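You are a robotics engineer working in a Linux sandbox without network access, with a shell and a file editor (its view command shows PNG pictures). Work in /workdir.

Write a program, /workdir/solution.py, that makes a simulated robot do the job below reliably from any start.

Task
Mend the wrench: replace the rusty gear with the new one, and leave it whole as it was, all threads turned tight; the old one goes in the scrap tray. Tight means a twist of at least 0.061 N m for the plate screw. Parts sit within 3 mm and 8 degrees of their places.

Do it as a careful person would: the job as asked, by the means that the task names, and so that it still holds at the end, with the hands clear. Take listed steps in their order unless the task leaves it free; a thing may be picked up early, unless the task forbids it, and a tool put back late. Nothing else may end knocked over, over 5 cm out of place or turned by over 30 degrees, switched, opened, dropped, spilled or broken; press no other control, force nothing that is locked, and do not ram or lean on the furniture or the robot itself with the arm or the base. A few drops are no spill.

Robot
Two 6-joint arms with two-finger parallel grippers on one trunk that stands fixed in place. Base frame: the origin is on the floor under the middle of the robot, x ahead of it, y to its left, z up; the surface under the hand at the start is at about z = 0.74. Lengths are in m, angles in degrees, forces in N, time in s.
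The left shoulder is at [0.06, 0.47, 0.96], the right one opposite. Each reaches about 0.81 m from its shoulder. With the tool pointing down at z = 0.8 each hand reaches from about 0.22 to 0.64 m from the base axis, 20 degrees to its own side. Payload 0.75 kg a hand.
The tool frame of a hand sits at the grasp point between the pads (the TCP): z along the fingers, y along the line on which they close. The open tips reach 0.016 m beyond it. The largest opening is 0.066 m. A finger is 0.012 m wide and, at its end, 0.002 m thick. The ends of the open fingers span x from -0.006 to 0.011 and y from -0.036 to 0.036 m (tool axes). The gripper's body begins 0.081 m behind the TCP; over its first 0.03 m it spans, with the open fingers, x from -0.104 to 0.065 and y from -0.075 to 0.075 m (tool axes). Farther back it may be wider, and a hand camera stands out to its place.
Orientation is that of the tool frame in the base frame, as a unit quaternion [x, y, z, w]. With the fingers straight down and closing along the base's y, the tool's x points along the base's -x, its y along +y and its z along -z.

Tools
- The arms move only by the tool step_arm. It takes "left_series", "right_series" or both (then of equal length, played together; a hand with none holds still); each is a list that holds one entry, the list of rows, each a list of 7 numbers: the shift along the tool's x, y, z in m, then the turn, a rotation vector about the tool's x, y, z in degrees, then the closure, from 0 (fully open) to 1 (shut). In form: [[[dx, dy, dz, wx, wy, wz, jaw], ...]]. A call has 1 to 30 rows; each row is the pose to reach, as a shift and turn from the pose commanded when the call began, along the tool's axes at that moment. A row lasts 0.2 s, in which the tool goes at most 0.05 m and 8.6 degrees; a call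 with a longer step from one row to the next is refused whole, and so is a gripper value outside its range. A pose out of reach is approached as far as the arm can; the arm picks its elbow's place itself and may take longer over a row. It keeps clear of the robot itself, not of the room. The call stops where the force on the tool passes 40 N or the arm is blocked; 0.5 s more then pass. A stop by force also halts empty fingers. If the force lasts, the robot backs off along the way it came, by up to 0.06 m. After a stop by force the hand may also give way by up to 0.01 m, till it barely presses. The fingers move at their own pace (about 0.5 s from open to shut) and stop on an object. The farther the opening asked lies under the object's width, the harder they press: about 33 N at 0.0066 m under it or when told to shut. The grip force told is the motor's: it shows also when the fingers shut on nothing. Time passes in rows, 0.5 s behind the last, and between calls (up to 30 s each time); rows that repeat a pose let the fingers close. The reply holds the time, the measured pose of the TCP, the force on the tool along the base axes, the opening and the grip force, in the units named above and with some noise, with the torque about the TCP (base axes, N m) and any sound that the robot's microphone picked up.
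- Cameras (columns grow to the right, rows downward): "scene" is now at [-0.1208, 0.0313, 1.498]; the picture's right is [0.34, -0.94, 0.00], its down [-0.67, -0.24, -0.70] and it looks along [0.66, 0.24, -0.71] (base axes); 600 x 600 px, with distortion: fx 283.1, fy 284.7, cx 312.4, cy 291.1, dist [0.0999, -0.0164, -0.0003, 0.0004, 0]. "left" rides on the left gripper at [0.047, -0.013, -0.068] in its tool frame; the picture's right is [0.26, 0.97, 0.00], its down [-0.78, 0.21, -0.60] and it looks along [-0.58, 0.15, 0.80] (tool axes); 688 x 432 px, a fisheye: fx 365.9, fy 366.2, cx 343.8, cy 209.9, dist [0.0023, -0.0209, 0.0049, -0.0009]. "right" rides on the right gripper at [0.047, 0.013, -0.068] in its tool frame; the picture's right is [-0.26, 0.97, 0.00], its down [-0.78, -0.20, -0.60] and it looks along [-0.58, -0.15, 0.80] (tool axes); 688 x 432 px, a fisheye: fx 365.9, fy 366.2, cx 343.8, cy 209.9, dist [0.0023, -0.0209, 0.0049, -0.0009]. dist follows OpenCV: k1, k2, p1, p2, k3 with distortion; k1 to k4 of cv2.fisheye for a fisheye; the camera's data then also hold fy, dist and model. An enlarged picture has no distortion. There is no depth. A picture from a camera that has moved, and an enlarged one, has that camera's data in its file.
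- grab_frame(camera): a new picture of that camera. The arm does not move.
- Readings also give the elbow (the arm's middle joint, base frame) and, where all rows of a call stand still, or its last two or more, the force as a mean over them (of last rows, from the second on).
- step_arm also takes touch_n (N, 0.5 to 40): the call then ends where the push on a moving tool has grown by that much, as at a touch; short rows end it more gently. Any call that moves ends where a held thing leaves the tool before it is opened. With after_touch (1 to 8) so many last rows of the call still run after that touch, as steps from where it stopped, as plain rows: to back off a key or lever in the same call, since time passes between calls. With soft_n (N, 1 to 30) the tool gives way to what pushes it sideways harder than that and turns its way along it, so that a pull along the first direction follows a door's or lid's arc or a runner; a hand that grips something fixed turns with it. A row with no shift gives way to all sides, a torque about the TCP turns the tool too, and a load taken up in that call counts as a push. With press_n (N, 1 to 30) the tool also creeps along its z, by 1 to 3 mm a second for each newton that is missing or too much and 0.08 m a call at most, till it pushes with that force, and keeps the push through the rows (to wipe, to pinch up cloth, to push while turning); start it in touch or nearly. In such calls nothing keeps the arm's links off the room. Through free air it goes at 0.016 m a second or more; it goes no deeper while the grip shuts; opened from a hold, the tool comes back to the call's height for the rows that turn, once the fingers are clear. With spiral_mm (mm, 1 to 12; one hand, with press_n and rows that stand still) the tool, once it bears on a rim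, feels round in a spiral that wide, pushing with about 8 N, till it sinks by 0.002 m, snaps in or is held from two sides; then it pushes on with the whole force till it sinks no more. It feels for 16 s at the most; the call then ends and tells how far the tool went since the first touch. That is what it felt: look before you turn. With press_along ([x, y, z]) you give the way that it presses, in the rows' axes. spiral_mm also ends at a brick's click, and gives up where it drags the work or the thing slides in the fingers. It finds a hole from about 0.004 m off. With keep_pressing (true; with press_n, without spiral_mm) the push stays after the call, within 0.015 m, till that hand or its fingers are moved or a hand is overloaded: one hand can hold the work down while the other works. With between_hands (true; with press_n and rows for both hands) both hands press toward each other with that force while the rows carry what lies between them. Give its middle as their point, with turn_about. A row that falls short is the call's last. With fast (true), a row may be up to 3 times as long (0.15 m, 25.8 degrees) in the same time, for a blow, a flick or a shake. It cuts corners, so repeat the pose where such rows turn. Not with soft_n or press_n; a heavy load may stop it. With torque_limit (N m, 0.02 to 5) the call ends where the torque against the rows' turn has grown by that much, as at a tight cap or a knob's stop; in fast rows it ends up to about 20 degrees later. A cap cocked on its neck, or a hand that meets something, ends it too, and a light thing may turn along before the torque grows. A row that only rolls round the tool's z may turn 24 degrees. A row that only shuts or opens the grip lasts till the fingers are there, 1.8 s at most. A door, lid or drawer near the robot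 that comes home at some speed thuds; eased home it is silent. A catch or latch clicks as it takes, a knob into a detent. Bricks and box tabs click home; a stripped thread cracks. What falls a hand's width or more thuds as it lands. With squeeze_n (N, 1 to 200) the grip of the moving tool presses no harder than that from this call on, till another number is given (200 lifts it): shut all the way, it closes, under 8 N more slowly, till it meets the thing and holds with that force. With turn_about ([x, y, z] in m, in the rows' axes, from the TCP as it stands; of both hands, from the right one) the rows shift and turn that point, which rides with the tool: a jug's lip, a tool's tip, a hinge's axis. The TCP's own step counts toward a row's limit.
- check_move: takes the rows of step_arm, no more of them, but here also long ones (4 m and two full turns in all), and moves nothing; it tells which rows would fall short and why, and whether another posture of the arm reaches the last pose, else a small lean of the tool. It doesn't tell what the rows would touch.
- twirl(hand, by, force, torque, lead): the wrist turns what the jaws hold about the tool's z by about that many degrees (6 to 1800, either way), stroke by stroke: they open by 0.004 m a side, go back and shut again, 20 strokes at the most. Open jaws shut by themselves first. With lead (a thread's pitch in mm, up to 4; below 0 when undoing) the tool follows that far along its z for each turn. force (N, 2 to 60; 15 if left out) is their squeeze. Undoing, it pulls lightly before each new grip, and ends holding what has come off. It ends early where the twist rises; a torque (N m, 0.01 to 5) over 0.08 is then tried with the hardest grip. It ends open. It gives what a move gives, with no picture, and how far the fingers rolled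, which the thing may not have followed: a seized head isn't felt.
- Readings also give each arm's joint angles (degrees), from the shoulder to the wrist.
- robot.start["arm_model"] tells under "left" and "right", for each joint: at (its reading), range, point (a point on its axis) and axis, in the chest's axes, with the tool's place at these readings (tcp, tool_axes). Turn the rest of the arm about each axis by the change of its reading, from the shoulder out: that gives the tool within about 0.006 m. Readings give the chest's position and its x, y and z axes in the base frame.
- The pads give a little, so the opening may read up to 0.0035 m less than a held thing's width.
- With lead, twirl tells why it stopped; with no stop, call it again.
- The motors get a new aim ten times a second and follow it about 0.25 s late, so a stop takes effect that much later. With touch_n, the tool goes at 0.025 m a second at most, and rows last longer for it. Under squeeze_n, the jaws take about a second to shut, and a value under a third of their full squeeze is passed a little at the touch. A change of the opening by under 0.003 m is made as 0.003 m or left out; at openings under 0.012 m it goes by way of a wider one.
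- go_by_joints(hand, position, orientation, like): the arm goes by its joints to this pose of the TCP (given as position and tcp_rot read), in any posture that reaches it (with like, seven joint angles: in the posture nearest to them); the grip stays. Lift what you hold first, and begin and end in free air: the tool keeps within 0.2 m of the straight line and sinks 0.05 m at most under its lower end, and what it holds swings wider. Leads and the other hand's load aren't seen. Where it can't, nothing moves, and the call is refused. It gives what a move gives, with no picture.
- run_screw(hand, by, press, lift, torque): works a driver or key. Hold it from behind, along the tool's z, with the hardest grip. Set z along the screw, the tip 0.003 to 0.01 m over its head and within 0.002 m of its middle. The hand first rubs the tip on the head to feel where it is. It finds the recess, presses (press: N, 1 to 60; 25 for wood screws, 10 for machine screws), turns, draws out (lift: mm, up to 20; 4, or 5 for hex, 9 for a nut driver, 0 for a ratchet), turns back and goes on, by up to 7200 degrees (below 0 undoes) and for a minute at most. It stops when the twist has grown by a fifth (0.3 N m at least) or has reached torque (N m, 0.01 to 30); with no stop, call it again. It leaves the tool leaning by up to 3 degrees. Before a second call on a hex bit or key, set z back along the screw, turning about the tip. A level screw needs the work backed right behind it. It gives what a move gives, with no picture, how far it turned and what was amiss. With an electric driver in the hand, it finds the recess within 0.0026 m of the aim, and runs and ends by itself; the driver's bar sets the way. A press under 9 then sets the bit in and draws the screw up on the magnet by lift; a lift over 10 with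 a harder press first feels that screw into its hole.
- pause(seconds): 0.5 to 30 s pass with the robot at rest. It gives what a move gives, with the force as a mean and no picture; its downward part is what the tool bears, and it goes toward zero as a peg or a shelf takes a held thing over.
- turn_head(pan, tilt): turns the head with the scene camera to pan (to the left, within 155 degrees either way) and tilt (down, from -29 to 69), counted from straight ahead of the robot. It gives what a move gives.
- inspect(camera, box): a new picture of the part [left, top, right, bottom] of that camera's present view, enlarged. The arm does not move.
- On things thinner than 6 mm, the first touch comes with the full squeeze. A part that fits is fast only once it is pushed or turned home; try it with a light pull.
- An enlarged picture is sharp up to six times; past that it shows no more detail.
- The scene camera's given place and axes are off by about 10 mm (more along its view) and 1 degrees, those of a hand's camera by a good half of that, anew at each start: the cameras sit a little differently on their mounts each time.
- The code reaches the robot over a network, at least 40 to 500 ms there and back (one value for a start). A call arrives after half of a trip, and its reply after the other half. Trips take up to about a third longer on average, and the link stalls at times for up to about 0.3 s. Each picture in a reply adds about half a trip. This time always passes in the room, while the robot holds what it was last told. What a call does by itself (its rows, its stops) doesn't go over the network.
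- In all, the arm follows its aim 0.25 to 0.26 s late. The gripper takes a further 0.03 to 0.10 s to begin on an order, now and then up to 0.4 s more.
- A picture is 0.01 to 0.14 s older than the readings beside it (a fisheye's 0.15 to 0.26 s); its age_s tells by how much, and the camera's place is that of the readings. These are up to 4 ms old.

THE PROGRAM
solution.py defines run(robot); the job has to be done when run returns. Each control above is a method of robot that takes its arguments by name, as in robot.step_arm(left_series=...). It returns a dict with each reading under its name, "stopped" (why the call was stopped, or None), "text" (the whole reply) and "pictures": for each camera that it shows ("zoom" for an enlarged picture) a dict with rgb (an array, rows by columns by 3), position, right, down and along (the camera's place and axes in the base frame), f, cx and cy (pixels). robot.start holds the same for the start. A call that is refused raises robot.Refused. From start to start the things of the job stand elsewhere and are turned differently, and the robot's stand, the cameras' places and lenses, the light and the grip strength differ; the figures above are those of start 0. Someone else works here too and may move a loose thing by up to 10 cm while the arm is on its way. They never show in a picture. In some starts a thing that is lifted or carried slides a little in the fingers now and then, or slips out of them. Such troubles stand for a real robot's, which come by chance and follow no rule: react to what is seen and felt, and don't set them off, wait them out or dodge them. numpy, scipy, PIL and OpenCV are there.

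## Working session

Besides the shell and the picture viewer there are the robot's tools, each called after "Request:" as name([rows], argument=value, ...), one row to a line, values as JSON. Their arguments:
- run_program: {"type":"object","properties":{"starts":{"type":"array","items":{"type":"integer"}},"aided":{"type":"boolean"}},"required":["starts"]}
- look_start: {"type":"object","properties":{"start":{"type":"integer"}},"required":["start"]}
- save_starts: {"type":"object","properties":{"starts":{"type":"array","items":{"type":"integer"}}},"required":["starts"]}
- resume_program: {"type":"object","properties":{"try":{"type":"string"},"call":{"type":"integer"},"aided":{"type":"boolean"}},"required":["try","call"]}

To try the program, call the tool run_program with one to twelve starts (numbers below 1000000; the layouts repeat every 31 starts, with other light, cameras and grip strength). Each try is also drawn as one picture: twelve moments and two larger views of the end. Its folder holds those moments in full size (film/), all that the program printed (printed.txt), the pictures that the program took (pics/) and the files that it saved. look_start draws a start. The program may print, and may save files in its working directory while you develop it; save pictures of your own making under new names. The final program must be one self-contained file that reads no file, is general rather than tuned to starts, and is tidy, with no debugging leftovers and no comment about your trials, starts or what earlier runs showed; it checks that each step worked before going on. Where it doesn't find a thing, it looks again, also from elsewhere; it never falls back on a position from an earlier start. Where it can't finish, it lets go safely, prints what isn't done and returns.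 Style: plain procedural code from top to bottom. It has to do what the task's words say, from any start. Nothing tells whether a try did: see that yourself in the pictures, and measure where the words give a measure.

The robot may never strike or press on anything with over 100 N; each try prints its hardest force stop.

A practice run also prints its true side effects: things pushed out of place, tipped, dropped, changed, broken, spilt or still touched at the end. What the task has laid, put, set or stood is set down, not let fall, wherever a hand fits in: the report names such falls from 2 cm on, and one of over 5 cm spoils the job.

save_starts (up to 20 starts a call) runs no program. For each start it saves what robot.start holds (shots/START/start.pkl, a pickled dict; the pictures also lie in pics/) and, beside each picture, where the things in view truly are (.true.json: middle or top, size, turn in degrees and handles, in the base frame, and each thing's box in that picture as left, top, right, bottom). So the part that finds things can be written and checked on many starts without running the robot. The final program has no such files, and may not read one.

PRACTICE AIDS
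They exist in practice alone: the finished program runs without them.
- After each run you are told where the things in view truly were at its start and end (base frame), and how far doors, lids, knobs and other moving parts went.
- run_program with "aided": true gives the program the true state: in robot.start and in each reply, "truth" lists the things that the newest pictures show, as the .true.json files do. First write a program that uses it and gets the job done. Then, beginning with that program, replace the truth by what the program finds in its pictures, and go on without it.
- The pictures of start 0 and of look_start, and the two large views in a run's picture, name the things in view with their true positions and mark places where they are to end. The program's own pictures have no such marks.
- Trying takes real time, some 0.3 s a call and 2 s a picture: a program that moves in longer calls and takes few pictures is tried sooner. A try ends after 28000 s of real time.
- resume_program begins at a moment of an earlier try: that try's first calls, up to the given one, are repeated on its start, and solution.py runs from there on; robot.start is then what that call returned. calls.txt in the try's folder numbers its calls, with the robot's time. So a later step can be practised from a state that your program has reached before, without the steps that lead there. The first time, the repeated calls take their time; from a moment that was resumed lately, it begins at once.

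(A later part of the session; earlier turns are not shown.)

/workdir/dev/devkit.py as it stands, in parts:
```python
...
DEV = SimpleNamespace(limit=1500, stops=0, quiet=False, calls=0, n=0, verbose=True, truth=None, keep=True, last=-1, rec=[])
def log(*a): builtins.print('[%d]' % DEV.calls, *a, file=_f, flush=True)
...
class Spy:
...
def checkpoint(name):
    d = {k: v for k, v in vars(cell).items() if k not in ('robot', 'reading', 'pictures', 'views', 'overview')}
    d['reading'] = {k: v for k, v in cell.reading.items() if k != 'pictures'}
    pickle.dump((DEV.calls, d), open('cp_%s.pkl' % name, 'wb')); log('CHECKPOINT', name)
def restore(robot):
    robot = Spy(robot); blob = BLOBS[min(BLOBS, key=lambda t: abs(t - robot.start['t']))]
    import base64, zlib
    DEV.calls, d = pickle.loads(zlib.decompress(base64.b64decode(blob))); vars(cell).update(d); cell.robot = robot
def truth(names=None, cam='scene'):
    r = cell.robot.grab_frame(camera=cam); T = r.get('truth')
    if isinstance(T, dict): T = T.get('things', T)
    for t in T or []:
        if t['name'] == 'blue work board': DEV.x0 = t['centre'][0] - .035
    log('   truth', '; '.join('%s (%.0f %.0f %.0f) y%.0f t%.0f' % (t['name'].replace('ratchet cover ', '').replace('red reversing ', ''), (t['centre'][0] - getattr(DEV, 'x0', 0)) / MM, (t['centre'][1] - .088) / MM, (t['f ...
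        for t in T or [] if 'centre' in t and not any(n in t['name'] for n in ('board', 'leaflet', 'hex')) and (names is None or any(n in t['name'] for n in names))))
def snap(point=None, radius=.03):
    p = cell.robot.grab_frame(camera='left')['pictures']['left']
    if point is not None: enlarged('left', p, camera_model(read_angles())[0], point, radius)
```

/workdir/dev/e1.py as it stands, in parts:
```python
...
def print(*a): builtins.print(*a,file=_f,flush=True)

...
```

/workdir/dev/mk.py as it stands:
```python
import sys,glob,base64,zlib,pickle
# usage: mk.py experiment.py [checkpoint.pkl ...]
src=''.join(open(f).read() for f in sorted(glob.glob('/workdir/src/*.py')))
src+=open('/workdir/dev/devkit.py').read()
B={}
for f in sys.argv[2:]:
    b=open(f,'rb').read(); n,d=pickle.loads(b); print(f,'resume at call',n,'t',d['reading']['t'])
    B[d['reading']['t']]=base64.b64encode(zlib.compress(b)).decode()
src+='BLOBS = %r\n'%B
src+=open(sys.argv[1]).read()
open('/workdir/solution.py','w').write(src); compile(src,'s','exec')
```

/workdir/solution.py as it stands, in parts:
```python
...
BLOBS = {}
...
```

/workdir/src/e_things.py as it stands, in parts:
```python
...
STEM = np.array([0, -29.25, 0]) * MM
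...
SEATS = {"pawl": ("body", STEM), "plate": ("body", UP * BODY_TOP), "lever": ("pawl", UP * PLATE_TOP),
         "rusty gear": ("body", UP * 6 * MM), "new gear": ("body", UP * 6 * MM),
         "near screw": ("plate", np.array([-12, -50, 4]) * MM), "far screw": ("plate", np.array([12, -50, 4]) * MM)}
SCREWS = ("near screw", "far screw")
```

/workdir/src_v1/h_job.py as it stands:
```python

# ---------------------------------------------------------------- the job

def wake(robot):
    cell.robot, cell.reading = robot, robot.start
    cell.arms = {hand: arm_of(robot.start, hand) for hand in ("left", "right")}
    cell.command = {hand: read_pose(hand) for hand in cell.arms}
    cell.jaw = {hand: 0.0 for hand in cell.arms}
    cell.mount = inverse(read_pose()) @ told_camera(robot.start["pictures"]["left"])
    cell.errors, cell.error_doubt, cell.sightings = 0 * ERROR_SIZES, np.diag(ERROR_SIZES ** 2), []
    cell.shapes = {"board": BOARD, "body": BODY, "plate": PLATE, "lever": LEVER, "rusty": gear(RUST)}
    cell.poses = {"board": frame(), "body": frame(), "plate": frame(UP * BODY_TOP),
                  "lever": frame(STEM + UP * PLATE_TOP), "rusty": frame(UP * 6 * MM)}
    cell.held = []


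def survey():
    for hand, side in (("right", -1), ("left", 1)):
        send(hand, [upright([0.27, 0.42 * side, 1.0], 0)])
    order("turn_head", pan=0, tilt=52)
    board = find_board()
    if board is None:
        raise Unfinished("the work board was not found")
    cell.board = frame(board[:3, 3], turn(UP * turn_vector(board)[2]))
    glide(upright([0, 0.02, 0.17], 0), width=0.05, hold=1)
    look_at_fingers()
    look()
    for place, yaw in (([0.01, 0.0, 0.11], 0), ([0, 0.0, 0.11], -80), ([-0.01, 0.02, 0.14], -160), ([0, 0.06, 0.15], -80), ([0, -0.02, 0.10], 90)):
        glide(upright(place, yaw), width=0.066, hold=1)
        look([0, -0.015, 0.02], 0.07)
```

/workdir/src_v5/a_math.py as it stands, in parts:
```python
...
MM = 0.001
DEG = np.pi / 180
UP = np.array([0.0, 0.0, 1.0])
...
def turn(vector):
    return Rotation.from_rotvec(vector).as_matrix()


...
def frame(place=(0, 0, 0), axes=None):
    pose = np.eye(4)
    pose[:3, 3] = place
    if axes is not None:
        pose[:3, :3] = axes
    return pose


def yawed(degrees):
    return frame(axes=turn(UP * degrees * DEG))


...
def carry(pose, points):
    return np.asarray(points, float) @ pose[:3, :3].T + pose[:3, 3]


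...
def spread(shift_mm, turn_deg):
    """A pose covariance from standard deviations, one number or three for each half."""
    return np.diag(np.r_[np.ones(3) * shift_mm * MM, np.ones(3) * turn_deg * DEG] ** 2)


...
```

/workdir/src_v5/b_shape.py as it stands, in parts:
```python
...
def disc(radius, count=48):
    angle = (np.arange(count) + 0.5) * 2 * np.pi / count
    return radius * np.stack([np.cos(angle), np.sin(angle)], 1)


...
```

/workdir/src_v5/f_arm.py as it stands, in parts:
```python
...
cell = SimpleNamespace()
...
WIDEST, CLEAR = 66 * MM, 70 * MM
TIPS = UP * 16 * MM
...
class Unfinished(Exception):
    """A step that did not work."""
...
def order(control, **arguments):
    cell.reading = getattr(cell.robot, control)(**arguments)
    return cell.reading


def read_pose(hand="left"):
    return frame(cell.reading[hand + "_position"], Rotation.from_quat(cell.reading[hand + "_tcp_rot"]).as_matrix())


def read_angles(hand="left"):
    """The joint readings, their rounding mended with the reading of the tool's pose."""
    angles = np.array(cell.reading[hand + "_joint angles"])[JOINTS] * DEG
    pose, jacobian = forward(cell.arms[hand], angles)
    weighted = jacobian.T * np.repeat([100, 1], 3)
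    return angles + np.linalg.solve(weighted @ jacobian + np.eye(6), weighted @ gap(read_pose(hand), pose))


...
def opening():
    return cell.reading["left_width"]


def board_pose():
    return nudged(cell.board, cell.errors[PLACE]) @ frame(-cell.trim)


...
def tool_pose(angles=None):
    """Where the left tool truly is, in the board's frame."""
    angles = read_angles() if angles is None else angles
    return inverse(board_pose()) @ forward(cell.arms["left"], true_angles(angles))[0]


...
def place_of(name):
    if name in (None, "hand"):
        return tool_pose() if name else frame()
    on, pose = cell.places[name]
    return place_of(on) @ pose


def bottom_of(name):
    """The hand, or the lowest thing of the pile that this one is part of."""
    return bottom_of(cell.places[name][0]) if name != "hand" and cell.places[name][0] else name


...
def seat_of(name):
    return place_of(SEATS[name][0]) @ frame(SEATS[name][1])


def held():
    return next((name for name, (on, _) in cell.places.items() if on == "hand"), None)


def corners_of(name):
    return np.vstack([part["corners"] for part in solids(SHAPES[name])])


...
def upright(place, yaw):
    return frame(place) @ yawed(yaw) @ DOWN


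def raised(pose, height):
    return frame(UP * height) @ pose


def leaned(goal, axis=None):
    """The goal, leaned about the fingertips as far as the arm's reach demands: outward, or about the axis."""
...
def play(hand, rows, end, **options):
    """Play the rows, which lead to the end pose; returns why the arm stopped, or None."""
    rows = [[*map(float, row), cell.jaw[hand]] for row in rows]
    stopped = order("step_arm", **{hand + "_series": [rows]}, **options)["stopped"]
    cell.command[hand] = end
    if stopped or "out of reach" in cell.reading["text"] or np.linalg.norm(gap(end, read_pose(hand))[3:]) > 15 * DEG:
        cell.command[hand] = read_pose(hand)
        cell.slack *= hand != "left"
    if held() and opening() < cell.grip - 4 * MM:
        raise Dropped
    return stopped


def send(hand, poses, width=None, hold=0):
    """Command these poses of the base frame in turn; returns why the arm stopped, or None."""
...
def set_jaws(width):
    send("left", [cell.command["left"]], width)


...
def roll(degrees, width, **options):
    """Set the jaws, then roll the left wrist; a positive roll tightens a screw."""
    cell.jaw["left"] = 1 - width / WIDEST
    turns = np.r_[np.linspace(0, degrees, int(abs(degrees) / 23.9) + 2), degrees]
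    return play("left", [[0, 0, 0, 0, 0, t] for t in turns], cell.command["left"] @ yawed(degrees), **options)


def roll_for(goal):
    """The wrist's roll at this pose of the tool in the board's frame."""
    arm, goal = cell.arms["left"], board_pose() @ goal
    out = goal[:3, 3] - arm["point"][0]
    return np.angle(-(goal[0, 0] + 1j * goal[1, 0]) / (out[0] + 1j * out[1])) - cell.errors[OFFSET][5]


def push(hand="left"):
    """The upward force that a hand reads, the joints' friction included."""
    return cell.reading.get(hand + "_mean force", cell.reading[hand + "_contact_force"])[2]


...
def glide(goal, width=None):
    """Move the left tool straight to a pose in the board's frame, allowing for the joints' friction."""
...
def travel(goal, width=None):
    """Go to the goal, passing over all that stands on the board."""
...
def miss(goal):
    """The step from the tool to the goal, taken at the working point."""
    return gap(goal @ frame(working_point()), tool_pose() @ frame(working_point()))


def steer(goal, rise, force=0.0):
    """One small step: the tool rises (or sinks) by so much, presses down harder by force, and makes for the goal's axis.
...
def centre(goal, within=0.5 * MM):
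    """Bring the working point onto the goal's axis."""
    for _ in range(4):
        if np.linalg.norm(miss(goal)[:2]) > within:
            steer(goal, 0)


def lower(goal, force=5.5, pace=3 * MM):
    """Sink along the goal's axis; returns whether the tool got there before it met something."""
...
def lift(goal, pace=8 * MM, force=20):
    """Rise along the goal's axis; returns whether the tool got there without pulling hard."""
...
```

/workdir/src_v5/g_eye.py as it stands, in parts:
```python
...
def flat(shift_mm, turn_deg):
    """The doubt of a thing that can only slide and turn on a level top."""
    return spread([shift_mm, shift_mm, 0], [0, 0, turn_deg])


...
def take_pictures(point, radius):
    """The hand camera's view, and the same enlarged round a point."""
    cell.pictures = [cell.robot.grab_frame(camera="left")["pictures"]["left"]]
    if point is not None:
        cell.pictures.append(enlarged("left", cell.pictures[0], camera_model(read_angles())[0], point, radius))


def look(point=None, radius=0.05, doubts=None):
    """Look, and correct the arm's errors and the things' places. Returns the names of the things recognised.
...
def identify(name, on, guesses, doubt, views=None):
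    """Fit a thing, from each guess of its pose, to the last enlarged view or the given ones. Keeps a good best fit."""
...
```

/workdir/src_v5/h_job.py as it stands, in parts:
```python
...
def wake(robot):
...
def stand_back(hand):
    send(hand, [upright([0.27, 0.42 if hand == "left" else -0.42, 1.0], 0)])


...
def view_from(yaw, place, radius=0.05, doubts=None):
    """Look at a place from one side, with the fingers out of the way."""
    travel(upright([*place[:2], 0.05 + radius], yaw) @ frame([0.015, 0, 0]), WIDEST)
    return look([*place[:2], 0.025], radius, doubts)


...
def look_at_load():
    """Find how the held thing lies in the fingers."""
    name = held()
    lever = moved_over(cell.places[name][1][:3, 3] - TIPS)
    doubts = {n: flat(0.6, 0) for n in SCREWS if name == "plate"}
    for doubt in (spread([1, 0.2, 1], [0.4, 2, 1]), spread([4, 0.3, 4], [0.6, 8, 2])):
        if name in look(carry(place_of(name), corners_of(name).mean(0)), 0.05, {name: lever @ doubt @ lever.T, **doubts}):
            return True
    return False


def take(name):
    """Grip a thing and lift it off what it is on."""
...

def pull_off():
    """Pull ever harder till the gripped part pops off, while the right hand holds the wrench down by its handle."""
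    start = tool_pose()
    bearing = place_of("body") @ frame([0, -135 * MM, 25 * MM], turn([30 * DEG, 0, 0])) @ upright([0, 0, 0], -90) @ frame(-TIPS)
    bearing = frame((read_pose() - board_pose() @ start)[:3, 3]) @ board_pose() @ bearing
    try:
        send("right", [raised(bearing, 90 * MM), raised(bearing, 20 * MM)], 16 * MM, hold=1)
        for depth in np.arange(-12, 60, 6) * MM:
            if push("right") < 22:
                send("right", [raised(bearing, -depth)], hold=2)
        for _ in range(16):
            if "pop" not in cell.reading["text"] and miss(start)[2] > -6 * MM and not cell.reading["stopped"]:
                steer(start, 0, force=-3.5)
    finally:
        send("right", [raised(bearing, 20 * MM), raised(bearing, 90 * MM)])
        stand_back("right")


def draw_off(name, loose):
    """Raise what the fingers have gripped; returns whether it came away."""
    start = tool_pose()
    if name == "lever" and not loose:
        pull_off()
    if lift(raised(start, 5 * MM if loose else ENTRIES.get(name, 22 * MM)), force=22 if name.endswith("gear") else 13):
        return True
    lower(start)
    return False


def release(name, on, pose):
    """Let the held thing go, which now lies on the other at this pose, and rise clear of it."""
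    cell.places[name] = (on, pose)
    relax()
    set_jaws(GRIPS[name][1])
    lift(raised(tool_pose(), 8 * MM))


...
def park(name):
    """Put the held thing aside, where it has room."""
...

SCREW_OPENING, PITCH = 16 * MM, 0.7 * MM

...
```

```bash
cd /workdir && python3 - <<'E'
def sub(path, a, b):
    s=open(path).read(); assert s.count(a)==1, (path, a, s.count(a)); open(path,'w').write(s.replace(a,b))
def between(path, a, b, new):
    s=open(path).read(); i=s.index(a); j=s.index(b,i) if b else len(s); open(path,'w').write(s[:i]+new+s[j:])
F,G,H='src/f_arm.py','src/g_eye.py','src/h_job.py'
sub(F,'''    if held() and opening() < cell.grip - 4 * MM:''','''    if hand == "left" and held() and opening() < cell.grip - 4 * MM:''')
sub(G,'''    """The hand camera's view, and the same enlarged round a point."""
''','''    """The hand camera's view once the arm has come to rest, and the same enlarged round a point."""
    order("pause", seconds=0.5)
''')
between(H,'def pull_off','def draw_off','''def pull_off():
    """Pull ever harder till the gripped part pops off, while the right hand holds the wrench down by its handle."""
    start, width = tool_pose(), WIDEST
    handle = place_of("body") @ frame([0, -135 * MM, 7 * MM], turn([30 * DEG, 0, 0])) @ upright([0, 0, 0], -90) @ frame(-TIPS)
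    handle = frame((read_pose() - board_pose() @ start)[:3, 3]) @ board_pose() @ handle
    try:
        send("right", [raised(handle, 110 * MM), raised(handle, 35 * MM)], width, hold=1)
        for height in np.arange(22, -60, -5) * MM:
            if (read_pose("right") - handle)[2, 3] < 0 or push("right") > 8:
                width = 0
            if push("right") < 20 or cell.jaw["right"] < 1:
                send("right", [raised(handle, height)], width, hold=2)
        for _ in range(16):
            if "pop" not in cell.reading["text"] and miss(start)[2] > -6 * MM and not cell.reading["stopped"]:
                steer(start, 0, force=-3.5)
    finally:
        send("right", [raised(read_pose("right"), 5 * MM)], WIDEST, hold=5)
        send("right", [raised(handle, 110 * MM)])
        stand_back("right")


''')
sub(H,'''    doubts = {n: flat(0.6, 0) for n in SCREWS if name == "plate"}
''','''    doubts = {screw: flat(0.6, 0) for screw in SCREWS if cell.places[screw][0] == name}
    cell.places.update({screw: (name, frame(SEATS[screw][1])) for screw in doubts})
''')
between(H,'SCREW_OPENING, PITCH',None,'''SCREW_OPENING, PITCH, THREAD = 16 * MM, 0.7 * MM, 5.1 * MM
TIGHT = 0.061


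def inspect_screws():
    """Find, from two sides or more, how the screws and the pawl's stem stand."""
    views, unseen = [], SCREWS
    for yaw in (0, 90, -170, 45):
        travel(upright([0, -0.045, 0.088], yaw) @ frame([0.015, 0, 0]), WIDEST)
        if "plate" in look([0, -0.042, 0.036], 0.035, {"plate": flat(0.5, 0.7)}):
            views.append(cell.views[-1])
        if len(views) > 1:
            identify("pawl", "body", [frame(STEM) @ yawed(yaw) for yaw in (-10, 0, 10)], flat(0.7, 4), views)
            unseen = [name for name in unseen if not identify(name, "plate", screw_guesses(name), spread(0.8, 4), views[-2:])]
        if not unseen:
            return
    raise Unfinished(f"the {unseen[0]} is not in its hole")


def screw_guesses(name):
    """The poses of a screw that stands in its hole, or leans on the hole's rim."""
    hole = SEATS[name][1]
    return [*(frame(hole + UP * height * MM) for height in (0, 2.5, 5, 8.5)),
            *(frame(hole - UP * 3.7 * MM, turn([*axis, 0])) @ frame(UP * 12.5 * MM)
              for lean, count in ((13, 6), (26, 10), (39, 14)) for axis in disc(lean * DEG, count))]


def height_of(name):
    """How far a screw's head stands over the plate."""
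    return (cell.places[name][1][:3, 3] - SEATS[name][1])[2]


def is_perched(name):
    return height_of(name) > THREAD + 1.2 * MM or place_of(name)[2, 2] < np.cos(15 * DEG)


def screw_grip(name, wrist, height):
    """The pose of the tool that holds a screw's head with the wrist rolled to this angle."""
    place = np.r_[carry(place_of("body"), SEATS[name][1])[:2], height]
    return leaned(upright(place, wrist - roll_for(upright(place, 0)) / DEG) @ frame([-2 * MM, 0, 0]))


def twist():
    """The torque that the left hand reads against tightening, the wrist's friction included."""
    return cell.reading["left_wrist_torque"][2]


def stroke(name, degrees, height=49.9 * MM, **options):
    """Take a new grip on a screw's head and turn it.

    Returns the twist at the end, infinite if that stopped the hand, or None if the grip failed.
    The jaws shut along the arm's reach, the way in which the hand is least steady.
    """
    wrist = np.sign(degrees) * (90 if abs(degrees) > 180 else 120)
    goal = screw_grip(name, wrist, height)
    if np.linalg.norm(miss(goal)[:2]) > 10 * MM or miss(goal)[2] < -15 * MM:
        travel(raised(goal, 24 * MM), SCREW_OPENING)
    else:
        lift(screw_grip(name, read_angles()[5] / DEG, height + 5 * MM))
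        roll(read_angles()[5] / DEG - wrist, SCREW_OPENING)
    for _ in range(3):
        centre(goal, 1.5 * MM)
        if miss(goal)[2] > -0.8 * MM or push() > 9:
            break
        lower(goal, pace=2.5 * MM)
    if miss(goal)[2] < -2 * MM:
        return None
    felt = np.inf if roll(degrees, 0, **options) else twist()
    lasted = 5 * MM < opening() < 9 * MM
    set_jaws(SCREW_OPENING)
    return felt if lasted else None


def stand_up(name):
    """Pinch a screw that leans on the rim of its hole upright, so that it drops in."""
    lean = place_of(name)[:2, 3] - seat_of(name)[:2, 3]
    wrist = (roll_for(upright(seat_of(name)[:3, 3], np.arctan2(lean[1], lean[0]) / DEG + 90)) / DEG + 90) % 180 - 90
    goal = screw_grip(name, wrist, 55 * MM)
    travel(raised(goal, 16 * MM), 2 * np.linalg.norm(lean) + 17 * MM)
    centre(goal, MM)
    lower(goal, pace=2.5 * MM)
    centre(goal)
    set_jaws(0)
    set_jaws(SCREW_OPENING)


def straighten_screws():
    """See that both screws stand upright in their holes."""
    for _ in range(10):
        inspect_screws()
        perched = [name for name in SCREWS if is_perched(name)]
        if not perched:
            return
        stand_up(perched[0])
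    raise Unfinished(f"the {perched[0]} would not go into its hole")


def undo_screws():
    """Turn both screws out of their threads; they stay standing in the plate."""
    rise, fast = PITCH * 255 / 360, SCREWS
    for _ in range(8):
        owed = {name: THREAD + 0.3 * MM - min(height_of(name), 4.6 * MM) for name in fast}
        for name in fast:
            while owed[name] > 0 and stroke(name, -255) is not None:
                owed[name] -= rise
        straighten_screws()
        fast = [name for name in fast if owed[name] > 0 or height_of(name) < THREAD - 0.9 * MM]
        if not fast:
            return
    raise Unfinished("the plate's screws did not come loose")


def drive_home(name):
    """Run a screw down till it bears, then twist it till the fingers slip; returns the twist that it has borne."""
    felt, twists = [], []
    while len(felt) < 16 and None not in felt and felt[-2:] != [np.inf, np.inf]:
        felt.append(stroke(name, 255, torque_limit=0.04))
    if felt[-1] != np.inf:
        return 0
    friction = wrist_friction()
    for _ in range(8):
        twists.append((stroke(name, 80, 50.4 * MM) or 0) - friction)
        if twists[-1] < 0 or sum(value > 1.5 * TIGHT for value in twists) == 2:
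            break
    return sorted([0, *twists])[-2]


def wrist_friction():
    """The twist that the left hand reads when it turns in the air."""
    lift(raised(tool_pose(), 8 * MM))
    roll(read_angles()[5] / DEG - 90, SCREW_OPENING)
    twists = []
    for _ in range(5):
        roll(20, SCREW_OPENING)
        twists.append(twist())
    return np.mean(twists)


def tighten_screws():
    loose = SCREWS
    straighten_screws()
    for _ in range(6):
        twists = {name: drive_home(name) for name in loose}
        straighten_screws()
        loose = [name for name in loose if twists[name] < 1.2 * TIGHT or height_of(name) > 1.2 * MM]
        if not loose:
            return
    raise Unfinished(f"the {loose[0]} is not tight")
''')
open('src/i_run.py','w').write('''

# ---------------------------------------------------------------- the job

STEPS = [("find the wrench", survey),
         ("take the lever off", move, "lever", park),
         ("unscrew the plate and take it off", move, "plate", park),
         ("find the scrap tray", find, "tray"),
         ("put the rusty gear in the tray", move, "rusty gear", scrap),
         ("fit the new gear", move, "new gear", seat),
         ("put the plate back", move, "plate", seat),
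         ("tighten the screws", tighten_screws),
         ("put the lever back", move, "lever", seat)]


def withdraw():
    """Set down what the left hand still holds, and take the hand away."""
    try:
        if held():
            park(held())
    except (Unfinished, Dropped):
        release(held(), None, place_of(held()))
    travel(upright([-0.05, 0.05, 0.16], 0), WIDEST)
    stand_back("left")


def run(robot):
    wake(robot)
    for index, (_, step, *arguments) in enumerate(STEPS):
        try:
            step(*arguments)
        except (Unfinished, robot.Refused) as trouble:
            print(f"Stopped: {trouble}. Not done: {'; '.join(later[0] for later in STEPS[index:])}.")
            break
    withdraw()
''')
E
cat > dev/x20.py <<'E'
def step(tag): log('=====',tag,'t',cell.reading['t'],'slack',cell.slack/DEG); checkpoint(tag)
TAGS=['survey','lever','plate','tray','rusty','gear','covered','tight','done','check']
def whole(robot, until=None):
    first=0
    if BLOBS:
        restore(robot); first=TAGS.index(cell.step)+1
    else: wake(Spy(robot))
    try:
        for cell.step,(_,f,*a) in list(zip(TAGS,STEPS))[first:TAGS.index(until)+1 if until else None]:
            globals()[f.__name__](*[globals()[x.__name__] if callable(x) else x for x in a]); step(cell.step)
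        if not until: withdraw()
        return True
    except Exception as e:
        import traceback; log(traceback.format_exc()); print('FAILED in', cell.step, repr(e)); truth(); snap()
    pickle.dump(DEV.rec, open('rec.pkl', 'wb'))
def run(robot): whole(robot)
E
cat dev/x23.py; grep -n "truth" runs/030_start1/log.txt | head -4 | cut -c1-400; python3 - <<'E'
import json,glob
f=glob.glob('/workdir/shots/0/pics/*scene*.true.json')[0]; d=json.load(open(f)); print([t for t in (d if isinstance(d,list) else d.get('things')) if 'lever' in t['name'] or 'plate' in t['name']][:2])
E
```

```text
def step(tag): log('=====',tag,'t',cell.reading['t'],'slack',cell.slack/DEG); truth(); checkpoint(tag)
_stroke=stroke
def stroke(name,deg,**k):
    r=_stroke(name,deg,**k)
    if deg>0: truth(['screw'],'left')
    return r
STEPS=[('survey',lambda:survey()),('lever',lambda:move('lever',park)),('plate',lambda:move('plate',park)),
  ('rusty',lambda:(find('tray'),move('rusty gear',scrap))),('gear',lambda:move('new gear',seat)),('covered',lambda:move('plate',seat)),
  ('tight',lambda:tighten_screws()),('done',lambda:move('lever',seat))]
STEPS=STEPS[:2]
def run(robot):
    todo=STEPS
    if BLOBS:
        restore(robot); todo=STEPS[[n for n,_ in STEPS].index(cell.step)+1:]
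    else: wake(Spy(robot))
    try:
        for cell.step,f in todo: f(); step(cell.step)
        travel(upright([-.03,0,.12],0),WIDEST); look([0,-.02,.03],.06); stand_back('left')
    except Exception as e:
        import traceback; log(traceback.format_exc()); truth(); snap()
    pickle.dump(DEV.rec, open('rec.pkl', 'wb'))
25:[22]    truth gear (93 -30 0) y-116 t0; plate (0 -18 28) y0 t0; plate screw (-12 -50 20) y0 t0; plate screw (12 -50 20) y0 t0; lever (0 -38 32) y0 t0; rusty gear (0 0 6) y0 t0; wrench body (0 -119 0) y0 t0; scrap tray (75 215 0) y0 t0
87:[70]    truth ratchet pawl (0 -28 6) y0 t0; gear (93 -30 0) y-116 t0; plate (0 -17 28) y0 t0; plate screw (-12 -49 20) y0 t0; plate screw (12 -49 20) y0 t0; lever (-11 101 0) y-90 t0; rusty gear (0 1 6) y0 t0; scrap tray (75 215 0) y0 t0; wrench body (0 -118 0) y0 t0
400:[318]    truth ratchet pawl (0 -29 6) y0 t0; gear (93 -30 0) y-116 t0; plate (-79 131 8) y0 t0; plate screw (-91 100 0) y138 t0; plate screw (-67 99 0) y139 t0; lever (-11 101 0) y-90 t0; rusty gear (0 0 6) y0 t0; scrap tray (75 215 0) y0 t0; wrench body (-1 -118 0) y0 t0
457:[364]    truth ratchet pawl (0 -29 6) y0 t0; gear (93 -30 0) y-116 t0; plate (-79 131 8) y0 t0; plate screw (-91 100 0) y138 t0; plate screw (-67 99 0) y139 t0; lever (-11 101 0) y-90 t0; rusty gear (75 215 4) y90 t0; scrap tray (75 215 0) y0 t0; wrench body (-1 -118 0) y0 t0
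[{'name': 'ratchet cover plate', 'centre': [0.415, 0.07, 0.786], 'size': [0.096, 0.06, 0.012], 'yaw': -90.0, 'tilt': 0, 'foot_top_z': [0.78, 0.792], 'box': [339, 325, 370, 343]}, {'name': 'plate screw', 'centre': [0.403, 0.038, 0.78], 'size': [0.008, 0.008, 0.017], 'yaw': -90.0, 'tilt': 0, 'foot_top_z': [0.772, 0.789]}]
```

```bash
cd /workdir && python3 - <<'E'
s=open('dev/x20.py').read().replace("def run(robot): whole(robot)\n","")
s+='''
def true_of(name, cam='left'):
    key={'lever':'red reversing lever','plate':'ratchet cover plate','new gear':'gear','rusty gear':'rusty gear'}[name]
    T=cell.robot.grab_frame(camera=cam).get('truth') or []
    return next((t for t in T if t['name']==key), None)
def let_slip(name, at, heading, height=70):
    """Carry the held thing over `at` (mm) along heading, and let it go there."""
    d=np.array([np.cos(heading*DEG),np.sin(heading*DEG),0]); P=place_of(name).copy()
    low=min(carry(place_of(n),corners_of(n))[:,2].min() for n in cell.places if bottom_of(n)=='hand')
    T=frame(np.r_[np.array(at)*MM-P[:2,3],height*MM-low])@tool_pose()
    travel(frame(-.04*d)@T) if height>=70 else glide(frame(-.04*d)@T)
    centre(frame(-.04*d)@T,2*MM)
    C=cell.command['left']; v=C[:3,:3].T@board_pose()[:3,:3]@d
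    jaw=1-(opening()+5*MM)/WIDEST
    rows=[[*map(float,v*.022*(i+1)),0,0,0,1.0 if i<2 else jaw] for i in range(4)]
    order('step_arm',left_series=[rows]); cell.command['left']=C@frame(v*.088); cell.jaw['left']=jaw
    log('SLIP',name,at,heading)
def record(name,tag,place):
    views=[]
    for yaw in (0,-90,-170,90):
        view_from(yaw,place,.07 if name=='plate' else .06); views.append(cell.views)
    T=cell.robot.grab_frame(camera='left').get('truth')
    pickle.dump(dict(name=name,views=views,truth=T,cell={k:v for k,v in vars(cell).items() if k not in ('robot','pictures','views','overview')}),open(f'drop_{tag}.pkl','wb'))
'''
open('dev/common.py','w').write(s)
open('dev/x20.py','w').write("def run(robot): whole(robot)\n")
s=open('dev/mk.py').read().replace("src+=open(sys.argv[1]).read()","src+=open('/workdir/dev/common.py').read()+open(sys.argv[1]).read()")
open('dev/mk.py','w').write(s)
E
cat > dev/x24.py <<'E'
def find_ball(name): pass
def drops(name, points):
    for i,(at,heading) in enumerate(points):
        take(name); let_slip(name,at,heading); del cell.places[name]
        travel(upright([at[0]*MM-.02,at[1]*MM,.17],0),WIDEST); t=true_of(name)
        if t is None: stand_back('left'); t=true_of(name,'scene')
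        if t is None: log('LANDED',name,'unseen'); return
        p=np.array([t['centre'][0]-DEV.x0,t['centre'][1]-.088,t['foot_top_z'][0]-.752])
        log('LANDED',name,at,heading,'->',(p/MM).round(),'tilt',t['tilt'],'yaw',t['yaw'])
        if t['tilt']>3 or p[2]>3*MM:
            record(name,name.split()[0]+str(i),p); return
        cell.places[name]=(None,frame(p*[1,1,0]))
def run(robot):
    rng=np.random.default_rng(int(sum(robot.start['left_joint angles'])*10+robot.start['pictures']['left']['rgb'].sum())%100000)
    if whole(robot,'survey'):
        truth()
        u=lambda a,b:int(rng.uniform(a,b))
        for name,points in (('lever',[((-70,-80),200),((-70,-60),u(0,360)),((u(-32,-8),u(-65,-35)),u(0,2)*180+25)]),
                            ('new gear',[((0,100),u(0,360)),((u(0,20),u(20,45)),270)])):
            try: drops(name,points)
            except Exception: import traceback; log(traceback.format_exc())
E
python3 dev/mk.py dev/x24.py
```

```text
(no output)
```

Request:
run_program(starts=[0,4,7,8], aided=true)

```text
start 0: the program ran to its end; ended at 234 s after 171 calls; force stops 1, the hardest at 42 N; side effects: none; picture: runs/031_start0/film.png
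truly, at the start (base frame, m): gear middle [0.333, 0.223, 0.779], turned 147.0 degrees; ratchet cover plate middle [0.415, 0.07, 0.786], turned -90.0 degrees; plate screw middle [0.403, 0.038, 0.78], turned -90.0 degrees; plate screw middle [0.427, 0.038, 0.78], turned -90.0 degrees; red reversing lever middle [0.415, 0.05, 0.791], turned -90.0 degrees; rusty gear middle [0.415, 0.088, 0.785], turned -90.0 degrees; scrap tray top [0.49, 0.303, 0.756], turned -90.0 degrees; wrench body middle [0.415, -0.031, 0.766], turned -90.0 degrees; yellow t-handle hex key middle [0.47, -0.277, 0.811], turned -90.0 degrees; blue work board middle [0.45, 0.018, 0.767], turned -90.0 degrees; scrap tray middle [0.49, 0.303, 0.766], turned -90.0 degrees
truly, at the end (base frame, m): ratchet pawl middle [0.415, 0.059, 0.776], turned -90.0 degrees; gear middle [0.358, 0.243, 0.771], turned -63.0 degrees; ratchet cover plate middle [0.415, 0.07, 0.786], turned -90.0 degrees; plate screw middle [0.403, 0.038, 0.78], turned -90.0 degrees; plate screw middle [0.427, 0.038, 0.78], turned -90.0 degrees; red reversing lever middle [0.313, 0.049, 0.757], turned -110.0 degrees; rusty gear middle [0.415, 0.088, 0.785], turned -90.0 degrees; scrap tray middle [0.49, 0.303, 0.766], turned -90.0 degrees; blue work board middle [0.45, 0.018, 0.767], turned -90.0 degrees; wrench body middle [0.416, -0.031, 0.766], turned -90.0 degrees; yellow t-handle hex key middle [0.47, -0.277, 0.811], turned -90.0 degrees; wrench leaflet middle [0.773, 0.076, 0.873], turned -82.0 degrees

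start 4: the program ran to its end; ended at 271 s after 201 calls; force stops 1, the hardest at 40 N; side effects: none; picture: runs/031_start4/film.png
truly, at the start (base frame, m): gear middle [0.552, 0.105, 0.779], turned -72.0 degrees; ratchet cover plate middle [0.465, 0.07, 0.786], turned -90.0 degrees; red reversing lever middle [0.465, 0.05, 0.791], turned -90.0 degrees; rusty gear middle [0.465, 0.088, 0.785], turned -90.0 degrees; scrap tray top [0.54, 0.303, 0.756], turned -90.0 degrees; wrench body middle [0.465, -0.031, 0.766], turned -90.0 degrees; blue work board middle [0.5, 0.018, 0.767], turned -90.0 degrees; yellow t-handle hex key middle [0.52, -0.277, 0.811], turned -90.0 degrees; scrap tray middle [0.54, 0.303, 0.766], turned -90.0 degrees
truly, at the end (base frame, m): ratchet pawl middle [0.465, 0.06, 0.776], turned -90.0 degrees; gear middle [0.545, 0.191, 0.77], turned -98.0 degrees; ratchet cover plate middle [0.466, 0.071, 0.786], turned -90.0 degrees; plate screw middle [0.454, 0.039, 0.78], turned -90.0 degrees; plate screw middle [0.478, 0.039, 0.78], turned -90.0 degrees; red reversing lever middle [0.385, -0.011, 0.757], turned -76.0 degrees; rusty gear middle [0.466, 0.089, 0.785], turned -90.0 degrees; scrap tray top [0.54, 0.303, 0.756], turned -90.0 degrees; scrap tray middle [0.54, 0.303, 0.766], turned -90.0 degrees; blue work board middle [0.5, 0.018, 0.767], turned -90.0 degrees; wrench body middle [0.466, -0.03, 0.766], turned -90.0 degrees; wrench leaflet middle [0.779, 0.105, 0.873], turned -90.0 degrees; yellow t-handle hex key middle [0.52, -0.277, 0.811], turned -90.0 degrees

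start 7: the program ran to its end; ended at 292 s after 176 calls; force stops 0; side effects: none; picture: runs/031_start7/film.png
truly, at the start (base frame, m): gear middle [0.517, 0.173, 0.779], turned 28.0 degrees; ratchet cover plate middle [0.465, 0.07, 0.786], turned -90.0 degrees; plate screw middle [0.453, 0.038, 0.78], turned -90.0 degrees; plate screw middle [0.477, 0.038, 0.78], turned -90.0 degrees; red reversing lever middle [0.465, 0.05, 0.791], turned -90.0 degrees; rusty gear middle [0.465, 0.088, 0.785], turned -90.0 degrees; scrap tray top [0.54, 0.303, 0.756], turned -90.0 degrees; wrench body middle [0.465, -0.031, 0.766], turned -90.0 degrees; yellow t-handle hex key middle [0.52, -0.277, 0.811], turned -90.0 degrees; blue work board middle [0.5, 0.018, 0.767], turned -90.0 degrees; scrap tray middle [0.54, 0.303, 0.766], turned -90.0 degrees
truly, at the end (base frame, m): ratchet pawl middle [0.466, 0.06, 0.776], turned -90.0 degrees; gear middle [0.467, 0.18, 0.77], turned -17.0 degrees; ratchet cover plate middle [0.466, 0.071, 0.786], turned -90.0 degrees; plate screw middle [0.454, 0.039, 0.78], turned -90.0 degrees; plate screw middle [0.478, 0.039, 0.78], turned -90.0 degrees; red reversing lever middle [0.361, 0.042, 0.757], turned -173.0 degrees; rusty gear middle [0.465, 0.089, 0.785], turned -90.0 degrees; scrap tray top [0.54, 0.304, 0.756], turned -90.0 degrees; scrap tray middle [0.54, 0.304, 0.766], turned -90.0 degrees; blue work board middle [0.5, 0.019, 0.767], turned -90.0 degrees; wrench body middle [0.466, -0.03, 0.766], turned -90.0 degrees; yellow t-handle hex key middle [0.52, -0.276, 0.811], turned -90.0 degrees; wrench leaflet middle [0.817, 0.072, 0.873], turned -78.0 degrees

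start 8: the program ran to its end; ended at 306 s after 237 calls; force stops 0; side effects: none; picture: runs/031_start8/film.png
truly, at the start (base frame, m): gear middle [0.277, 0.077, 0.779], turned -113.0 degrees; ratchet cover plate middle [0.365, 0.07, 0.786], turned -90.0 degrees; plate screw middle [0.353, 0.038, 0.78], turned -90.0 degrees; plate screw middle [0.377, 0.038, 0.78], turned -90.0 degrees; red reversing lever middle [0.365, 0.05, 0.791], turned -90.0 degrees; rusty gear middle [0.365, 0.088, 0.785], turned -90.0 degrees; scrap tray top [0.44, 0.303, 0.756], turned -90.0 degrees; yellow t-handle hex key middle [0.42, -0.277, 0.811], turned -90.0 degrees; wrench body middle [0.365, -0.031, 0.766], turned -90.0 degrees; blue work board middle [0.4, 0.018, 0.767], turned -90.0 degrees; scrap tray middle [0.44, 0.303, 0.766], turned -90.0 degrees
truly, at the end (base frame, m): ratchet pawl middle [0.366, 0.06, 0.776], turned -90.0 degrees; gear middle [0.649, -0.061, 0.762], turned -178.0 degrees; ratchet cover plate middle [0.366, 0.071, 0.786], turned -90.0 degrees; plate screw middle [0.354, 0.039, 0.78], turned -90.0 degrees; plate screw middle [0.378, 0.039, 0.78], turned -88.0 degrees; red reversing lever middle [0.307, 0.021, 0.757], turned -77.0 degrees; rusty gear middle [0.366, 0.088, 0.785], turned -90.0 degrees; scrap tray top [0.44, 0.303, 0.756], turned -90.0 degrees; wrench leaflet middle [0.733, 0.125, 0.873], turned -81.0 degrees; yellow t-handle hex key middle [0.42, -0.277, 0.811], turned -90.0 degrees; blue work board middle [0.4, 0.018, 0.767], turned -90.0 degrees; wrench body middle [0.366, -0.03, 0.766], turned -90.0 degrees; scrap tray middle [0.44, 0.303, 0.766], turned -90.0 degrees
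```

```bash
cd /workdir; for s in 0 4 7 8; do echo == $s; grep -h "LANDED\|STOP\|Error\|Unfinished\|heard" runs/031_start$s/log.txt | cut -c1-200; done; sed -n '/>> pull_off/,/<< draw_off/p' runs/031_start0/log.txt | cut -c1-190 | head -50
```

```text
== 0
[54] step_arm  None ['heard: pop']
[55] step_arm STOP stopped in row 1 (right hand): the force on the tool passed its limit at 42 N (the readings are from after the stop); the commanded pose is now the measured one []
[67] LANDED lever (-70, -80) 200 -> [-73. -92.   0.] tilt 0 yaw -93.0
[88] LANDED lever (-70, -60) 9 -> [-66. -51.   0.] tilt 0 yaw -85.0
[110] LANDED lever (-25, -35) 205 -> [-102.  -39.   -4.] tilt 90 yaw -110.0
[153] LANDED new gear (0, 100) 55 -> [-57. 155. -17.] tilt 106 yaw -63.0
== 4
[58] step_arm  None ['heard: pop']
[59] step_arm STOP stopped in row 2 (right hand): the force on the tool passed its limit at 40 N (the readings are from after the stop); the commanded pose is now the measured one []
[70] LANDED lever (-70, -80) 200 -> [-67. -84.   0.] tilt 0 yaw -89.0
[94] LANDED lever (-70, -60) 43 -> [-76. -68.   0.] tilt 0 yaw -91.0
[122] LANDED lever (-12, -53) 25 -> [-80. -99.  -4.] tilt 90 yaw -76.0
[183] LANDED new gear (0, 100) 209 -> [ 80. 103. -12.] tilt 111 yaw -98.0
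== 7
[58] step_arm  None ['heard: pop']
[68] LANDED lever (-70, -80) 200 -> [-104.  -46.   -4.] tilt 90 yaw -173.0
[113] LANDED new gear (0, 100) 132 -> [ -1. 103.   0.] tilt 0 yaw 29.0
[158] LANDED new gear (5, 33) 270 -> [  2.  92. -12.] tilt 111 yaw -17.0
== 8
[58] step_arm  None ['heard: pop']
[66] LANDED lever (-70, -80) 200 -> [-71. -92.   0.] tilt 0 yaw -89.0
[91] LANDED lever (-70, -60) 257 -> [-68. -59.   0.] tilt 0 yaw -80.0
[115] LANDED lever (-25, -43) 205 -> [-14. -42.  31.] tilt 16 yaw -85.0
[188] LANDED new gear (0, 100) 281 -> [ -1. 105.   0.] tilt 0 yaw -113.0
[214] LANDED new gear (8, 20) 270 -> [ 284. -149.  -21.] tilt 90 yaw -178.0
[38] >> pull_off 
[39] right [  -2.4  -146.76   66.94   30.57   -0.39  -89.9 ] [1.4, 0.6, 3.6] [41.4, 37.9, 0.0, 86.6, 36.4, 39.9, 105.6]
[40] right [  -2.5  -146.36   51.94   30.5    -0.31  -90.  ] [0.38, 0.17, 3.18] [41.4, 39.6, 0.0, 86.6, 37.6, 38.7, 103.9]
[41] right [  -2.31 -146.26   46.34   30.5    -0.31  -90.  ] [-0.01, -0.48, 3.34] [41.4, 40.3, 0.0, 86.6, 38.1, 38.1, 103.3]
[42] right [  -1.81 -146.07   41.74   30.57   -0.39  -89.9 ] [1.31, 0.88, 3.34] [41.4, 40.9, 0.0, 86.6, 38.6, 37.6, 102.7]
[43] right [  -2.11 -146.47   35.34   30.47   -0.34  -90.  ] [0.48, -0.19, 3.36] [41.4, 41.6, 0.0, 86.6, 39.1, 37.1, 102.1]
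[44] right [  -1.61 -146.07   32.24   30.75   -0.61  -90.2 ] [1.72, 1.26, 3.43] [41.4, 42.0, 0.0, 86.7, 39.7, 36.5, 101.5]
[45] right [  -2.41 -145.86   27.64   30.57   -0.59  -90.1 ] [1.75, 0.84, 2.74] [41.5, 42.5, 0.0, 86.8, 40.1, 36.1, 101.0]
[46] right [  -3.02 -146.16   21.54   30.47   -0.34  -90.  ] [1.42, 0.05, 3.08] [41.5, 43.2, 0.0, 86.8, 40.7, 35.7, 100.2]
[47] right [  -3.92 -146.15   20.44   30.42   -0.24  -90.  ] [-2.86, -4.72, 9.03] [41.5, 43.3, 0.0, 86.8, 40.8, 35.7, 100.1]
[48] right [  -3.62 -146.05   20.04   30.83   -0.04  -89.5 ] [-7.32, -9.88, 16.26] [41.3, 43.5, 0.0, 86.8, 41.8, 35.8, 98.8]
[49] right [  -3.71 -145.75   19.04   31.32    0.08  -89.7 ] [-10.56, -13.59, 21.5] [41.3, 43.6, 0.0, 86.8, 42.5, 35.8, 98.1]
[50] steer miss [-0.4 -0.3  0.1] t 64.9 tool [ -0.07 -27.11  49.96   0.07   0.47  89.9 ] lag [-0.17 -0.48  0.65  0.33 -0.5  -0.1 ] F [-2.47, 2.5, 0.46] T [-0.07, 0.01, 0.04] w 0.0127 32.8
[51] steer miss [-0.9 -0.3 -0. ] t 66.2 tool [  0.4  -27.1   50.05   0.05   0.38  89.9 ] lag [-0.13 -0.83  0.41  0.41 -0.44 -0.12] F [-1.32, 0.82, -0.86] T [-0.01, 0.04, 0.03] w 0.0127 32.6
[52] steer miss [-0.7  0.2 -0.4] t 67.5 tool [  0.32 -27.59  50.44  -0.03   0.47  90.  ] lag [-0.09 -1.22  0.31  0.35 -0.52 -0.22] F [-8.52, 8.85, -6.41] T [-0.08, -0.13, 0.08] w 0.0127 32.8
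[53] steer miss [-0.7  0.2 -0.4] t 68.8 tool [  0.3  -27.57  50.46  -0.01   0.49  90.  ] lag [-0.06 -1.61  0.11  0.37 -0.41 -0.26] F [-5.17, 5.42, -8.16] T [0.1, 0.07, 0.05] w 0.0127 32.8
[54] step_arm  None ['heard: pop']
[54] steer miss [-1.4  1.  -3. ] t 70.1 tool [  0.93 -28.38  53.03  -0.06   0.5   90.1 ] lag [-0.02 -1.95  0.36  0.33 -0.82 -0.31] F [3.27, -3.84, -4.1] T [0.21, 0.16, 0.05] w 0.0127 33.0
[55] right [  -7.57 -142.2    17.64   31.24    0.51  -89.6 ] [-1.1, -1.9, 0.2] [41.8, 43.9, 0.0, 86.7, 42.6, 35.9, 98.4]
[55] step_arm STOP stopped in row 1 (right hand): the force on the tool passed its limit at 42 N (the readings are from after the stop); the commanded pose is now the measured one []
[56] right [  -6.15 -152.9   120.04   29.07    0.46  -90.5 ] [-0.5, 0.9, -4.9] [41.3, 32.1, 0.0, 85.0, 30.6, 47.6, 113.0]
[57] right [-157.49 -513.41  246.7     1.     -0.79   -1.4 ] [4.7, 1.9, 1.7] [12.6, -27.1, 0.0, 127.9, 0.8, 78.2, 13.1]
[58] steer miss [ 0.  -1.3  7. ] t 76.7 tool [ -0.3  -26.29  53.05   0.47   0.93  90.1 ] lag [ 0.07 -2.83  0.43  0.46 -0.34 -0.4 ] F [8.91, -9.05, -3.25] T [-0.16, -0.05, -0.04] w 0.0127 33.
[59] steer miss [ 0.5 -1.1  1.3] t 78.0 tool [ -0.76 -26.37  58.76   0.33   1.    90.  ] lag [ 0.14 -3.11  0.51  0.32 -0.75 -0.25] F [6.39, -7.44, -4.18] T [-0.01, -0.11, 0.04] w 0.0127 32.6
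[60] steer miss [ 0.3 -1.1 -1.7] t 79.3 tool [ -0.57 -26.43  61.76   0.27   0.82  89.9 ] lag [ 0.17 -3.15  0.52  0.42 -0.84 -0.29] F [6.27, -7.02, -3.99] T [-0.03, 0.1, -0.08] w 0.0127 33.2
[60] << draw_off True
```

```bash
cd /workdir && for s in 4 7 8; do grep " right " runs/031_start$s/log.txt | tail -8 | cut -c1-160; echo; done; grep -n "^5[4-7]" runs/031_start0/calls.txt | cut -c1-400; for s in 0 4; do grep " right \|STOP" runs/030_start$s/log.txt | head -18 | tail -8| cut -c1-160; done
```

```text
[49] right [   3.46 -134.24   21.27   30.44   -0.14  -90.3 ] [-0.76, -0.99, 3.0] [38.0, 48.7, 0.0, 75.0, 36.1, 41.9, 104.6]
[50] right [   3.76 -133.93   18.87   30.51   -0.22  -90.3 ] [-5.15, -4.99, 6.41] [38.0, 49.0, 0.0, 75.0, 36.4, 41.6, 104.3]
[51] right [   5.16 -134.12   18.47   30.67   -0.32  -90.  ] [-5.98, -7.79, 11.52] [37.8, 49.2, 0.0, 74.8, 36.6, 41.6, 103.9]
[52] right [   5.36 -133.91   18.27   30.85   -0.34  -90.1 ] [-6.44, -9.36, 16.86] [37.8, 49.3, 0.0, 74.8, 36.9, 41.5, 103.6]
[53] right [   5.56 -133.81   18.17   31.01   -0.29  -90.  ] [-14.89, -17.56, 23.79] [37.7, 49.3, 0.0, 74.8, 37.3, 41.5, 103.2]
[59] right [   1.21 -129.57   19.07   31.44    0.34  -89.8 ] [-2.7, -0.8, -1.8] [38.2, 49.3, 0.0, 74.7, 37.8, 41.7, 103.0]
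[60] right [  -3.1  -137.83  117.27   29.25    0.62  -90.5 ] [-0.9, 0.0, -5.5] [38.2, 38.5, 0.0, 73.7, 29.3, 52.6, 114.3]
[61] right [-188.53 -501.06  246.44    0.92   -0.57    0.  ] [5.0, 2.4, 2.3] [13.5, -26.3, 0.0, 127.1, 0.7, 78.5, 14.0]

[47] right [   0.77 -130.77   13.95   30.6    -0.22  -90.3 ] [-0.53, -0.34, 3.29] [37.9, 50.2, 0.0, 73.3, 36.4, 42.0, 104.1]
[48] right [  -6.66 -127.72    9.95   30.36    0.9   -89.5 ] [-6.1, -5.73, 9.23] [38.5, 50.6, 0.0, 73.4, 36.6, 42.7, 103.5]
[49] right [  -6.46 -127.52    9.85   30.42    0.94  -89.  ] [-9.39, -9.78, 14.67] [38.4, 50.6, 0.0, 73.4, 36.8, 42.6, 102.9]
[50] right [  -6.36 -127.32    9.15   30.67    0.89  -88.9 ] [-9.96, -11.1, 18.47] [38.4, 50.7, 0.0, 73.4, 37.3, 42.5, 102.4]
[51] right [  -6.17 -127.12    9.05   30.95    1.02  -88.8 ] [-16.57, -17.29, 24.43] [38.3, 50.8, 0.0, 73.4, 37.6, 42.5, 102.1]
[59] right [  -0.74 -130.98    9.45   31.37    1.08  -90.1 ] [7.47, 3.99, -2.41] [37.5, 51.1, 0.0, 72.8, 38.3, 43.1, 101.9]
[60] right [  -3.15 -133.68  111.46   29.6     1.16  -90.7 ] [0.5, 0.6, -4.6] [37.8, 40.5, 0.0, 70.9, 29.8, 53.9, 113.7]
[61] right [-195.21 -500.06  245.38    1.2     0.1     0.2 ] [5.5, 2.1, 1.8] [12.7, -25.7, 0.0, 126.7, 1.3, 78.9, 12.5]

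[45] right [  -1.36 -140.4    18.74   30.4    -0.32  -90.3 ] [0.06, -1.04, 3.61] [45.9, 38.8, 0.0, 96.6, 45.4, 29.3, 98.8]
[46] right [ -10.95 -135.87   15.94   30.3     0.87  -89.2 ] [-8.16, -8.22, 10.24] [46.8, 39.1, 0.0, 96.7, 46.0, 29.9, 97.9]
[47] right [ -10.85 -135.67   15.84   30.47    0.94  -88.9 ] [-11.11, -13.16, 18.68] [46.8, 39.1, 0.0, 96.7, 46.4, 29.9, 97.3]
[48] right [ -11.25 -134.57   12.94   30.7     1.07  -88.8 ] [-10.37, -11.98, 19.24] [46.8, 39.6, 0.0, 96.6, 47.5, 29.6, 96.1]
[49] right [ -11.25 -133.27    9.84   30.96    1.12  -88.9 ] [-11.97, -14.37, 22.51] [46.9, 40.1, 0.0, 96.5, 48.4, 29.2, 95.4]
[59] right [ -16.04 -130.16   12.44   30.87    1.59  -88.7 ] [-2.47, -1.76, -0.53] [47.4, 39.9, 0.0, 96.3, 47.7, 29.9, 96.4]
[60] right [  -9.87 -140.61  120.64   29.2     1.06  -90.1 ] [-0.5, 0.3, -4.1] [46.6, 26.6, 0.0, 94.4, 31.5, 42.0, 115.5]
[61] right [-102.85 -508.07  247.13    1.     -0.07   -0.4 ] [5.7, 3.3, 2.8] [13.2, -26.2, 0.0, 127.1, 0.9, 78.8, 13.2]

54:54 70.1 s step_arm
55:55 71.0 s step_arm
56:56 72.3 s step_arm
57:57 75.4 s step_arm
[41] right [  -3.86 -140.17   23.68   31.84   -0.5   -89.4 ] [-8.58, -8.94, 19.09] [41.8, 43.1, 0.0, 86.6, 42.5, 35.3, 98.6]
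[42] right [  -3.65 -138.97   18.38   31.92   -0.72  -89.3 ] [-6.7, -5.86, 15.77] [41.9, 43.9, 0.0, 86.5, 43.2, 34.6, 97.8]
[43] right [  -3.45 -138.98   15.58   31.94   -0.7   -89.2 ] [-8.12, -7.36, 19.43] [41.9, 44.3, 0.0, 86.3, 43.5, 34.5, 97.5]
[44] right [  -3.15 -138.78   15.38   32.1    -0.65  -89.1 ] [-14.99, -16.1, 28.88] [41.9, 44.4, 0.0, 86.3, 43.9, 34.5, 96.9]
[49] right [ -15.49 -151.14   17.28   27.7     2.23  -91.7 ] [1.1, -3.3, 6.0] [42.1, 43.1, 0.0, 86.7, 36.9, 38.9, 105.4]
[49] step_arm STOP stopped in row 4 (right hand): the force on the tool passed its limit at 40 N (the readings are from after the stop); the commanded pose is n
[50] right [ -33.61 -187.03   26.29   24.62    4.09  -81.8 ] [-6.9, -10.0, 3.8] [40.6, 37.6, 0.0, 94.6, 34.6, 39.9, 96.2]
[50] step_arm STOP stopped in row 3 (right hand): the force on the tool passed its limit at 40 N (the readings are from after the stop); the commanded pose is n
[40] right [   5.29 -127.51   32.14   31.95   -0.4   -90.  ] [-9.93, -10.85, 21.31] [38.1, 48.2, 0.0, 74.3, 37.4, 42.4, 104.0]
[41] right [   5.26 -125.21   25.64   32.01   -0.7   -89.6 ] [-7.27, -6.68, 18.87] [38.4, 48.9, 0.0, 74.1, 37.7, 41.3, 103.4]
[42] right [   5.15 -124.31   17.64   32.04   -0.92  -89.2 ] [-5.2, -4.27, 16.42] [38.5, 49.9, 0.0, 74.1, 38.4, 40.3, 102.2]
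[43] right [   5.35 -124.31   17.54   32.29   -0.82  -89.1 ] [-11.45, -10.91, 22.74] [38.4, 49.9, 0.0, 74.1, 38.9, 40.4, 101.7]
[53] right [ -10.09 -138.08   19.24   27.6     2.97  -91.5 ] [2.0, -1.5, 7.4] [38.5, 48.7, 0.0, 74.5, 33.0, 46.0, 108.8]
[53] step_arm STOP stopped in row 4 (right hand): the force on the tool passed its limit at 40 N (the readings are from after the stop); the commanded pose is n
[54] right [ -49.37 -202.82   19.53   21.94    7.93  -79.6 ] [-16.5, -17.4, 11.1] [35.9, 40.5, 0.0, 89.7, 31.2, 47.4, 94.4]
[54] step_arm STOP stopped in row 4 (right hand): the force on the tool passed its limit at 40 N (the readings are from after the stop); the commanded pose is n
```

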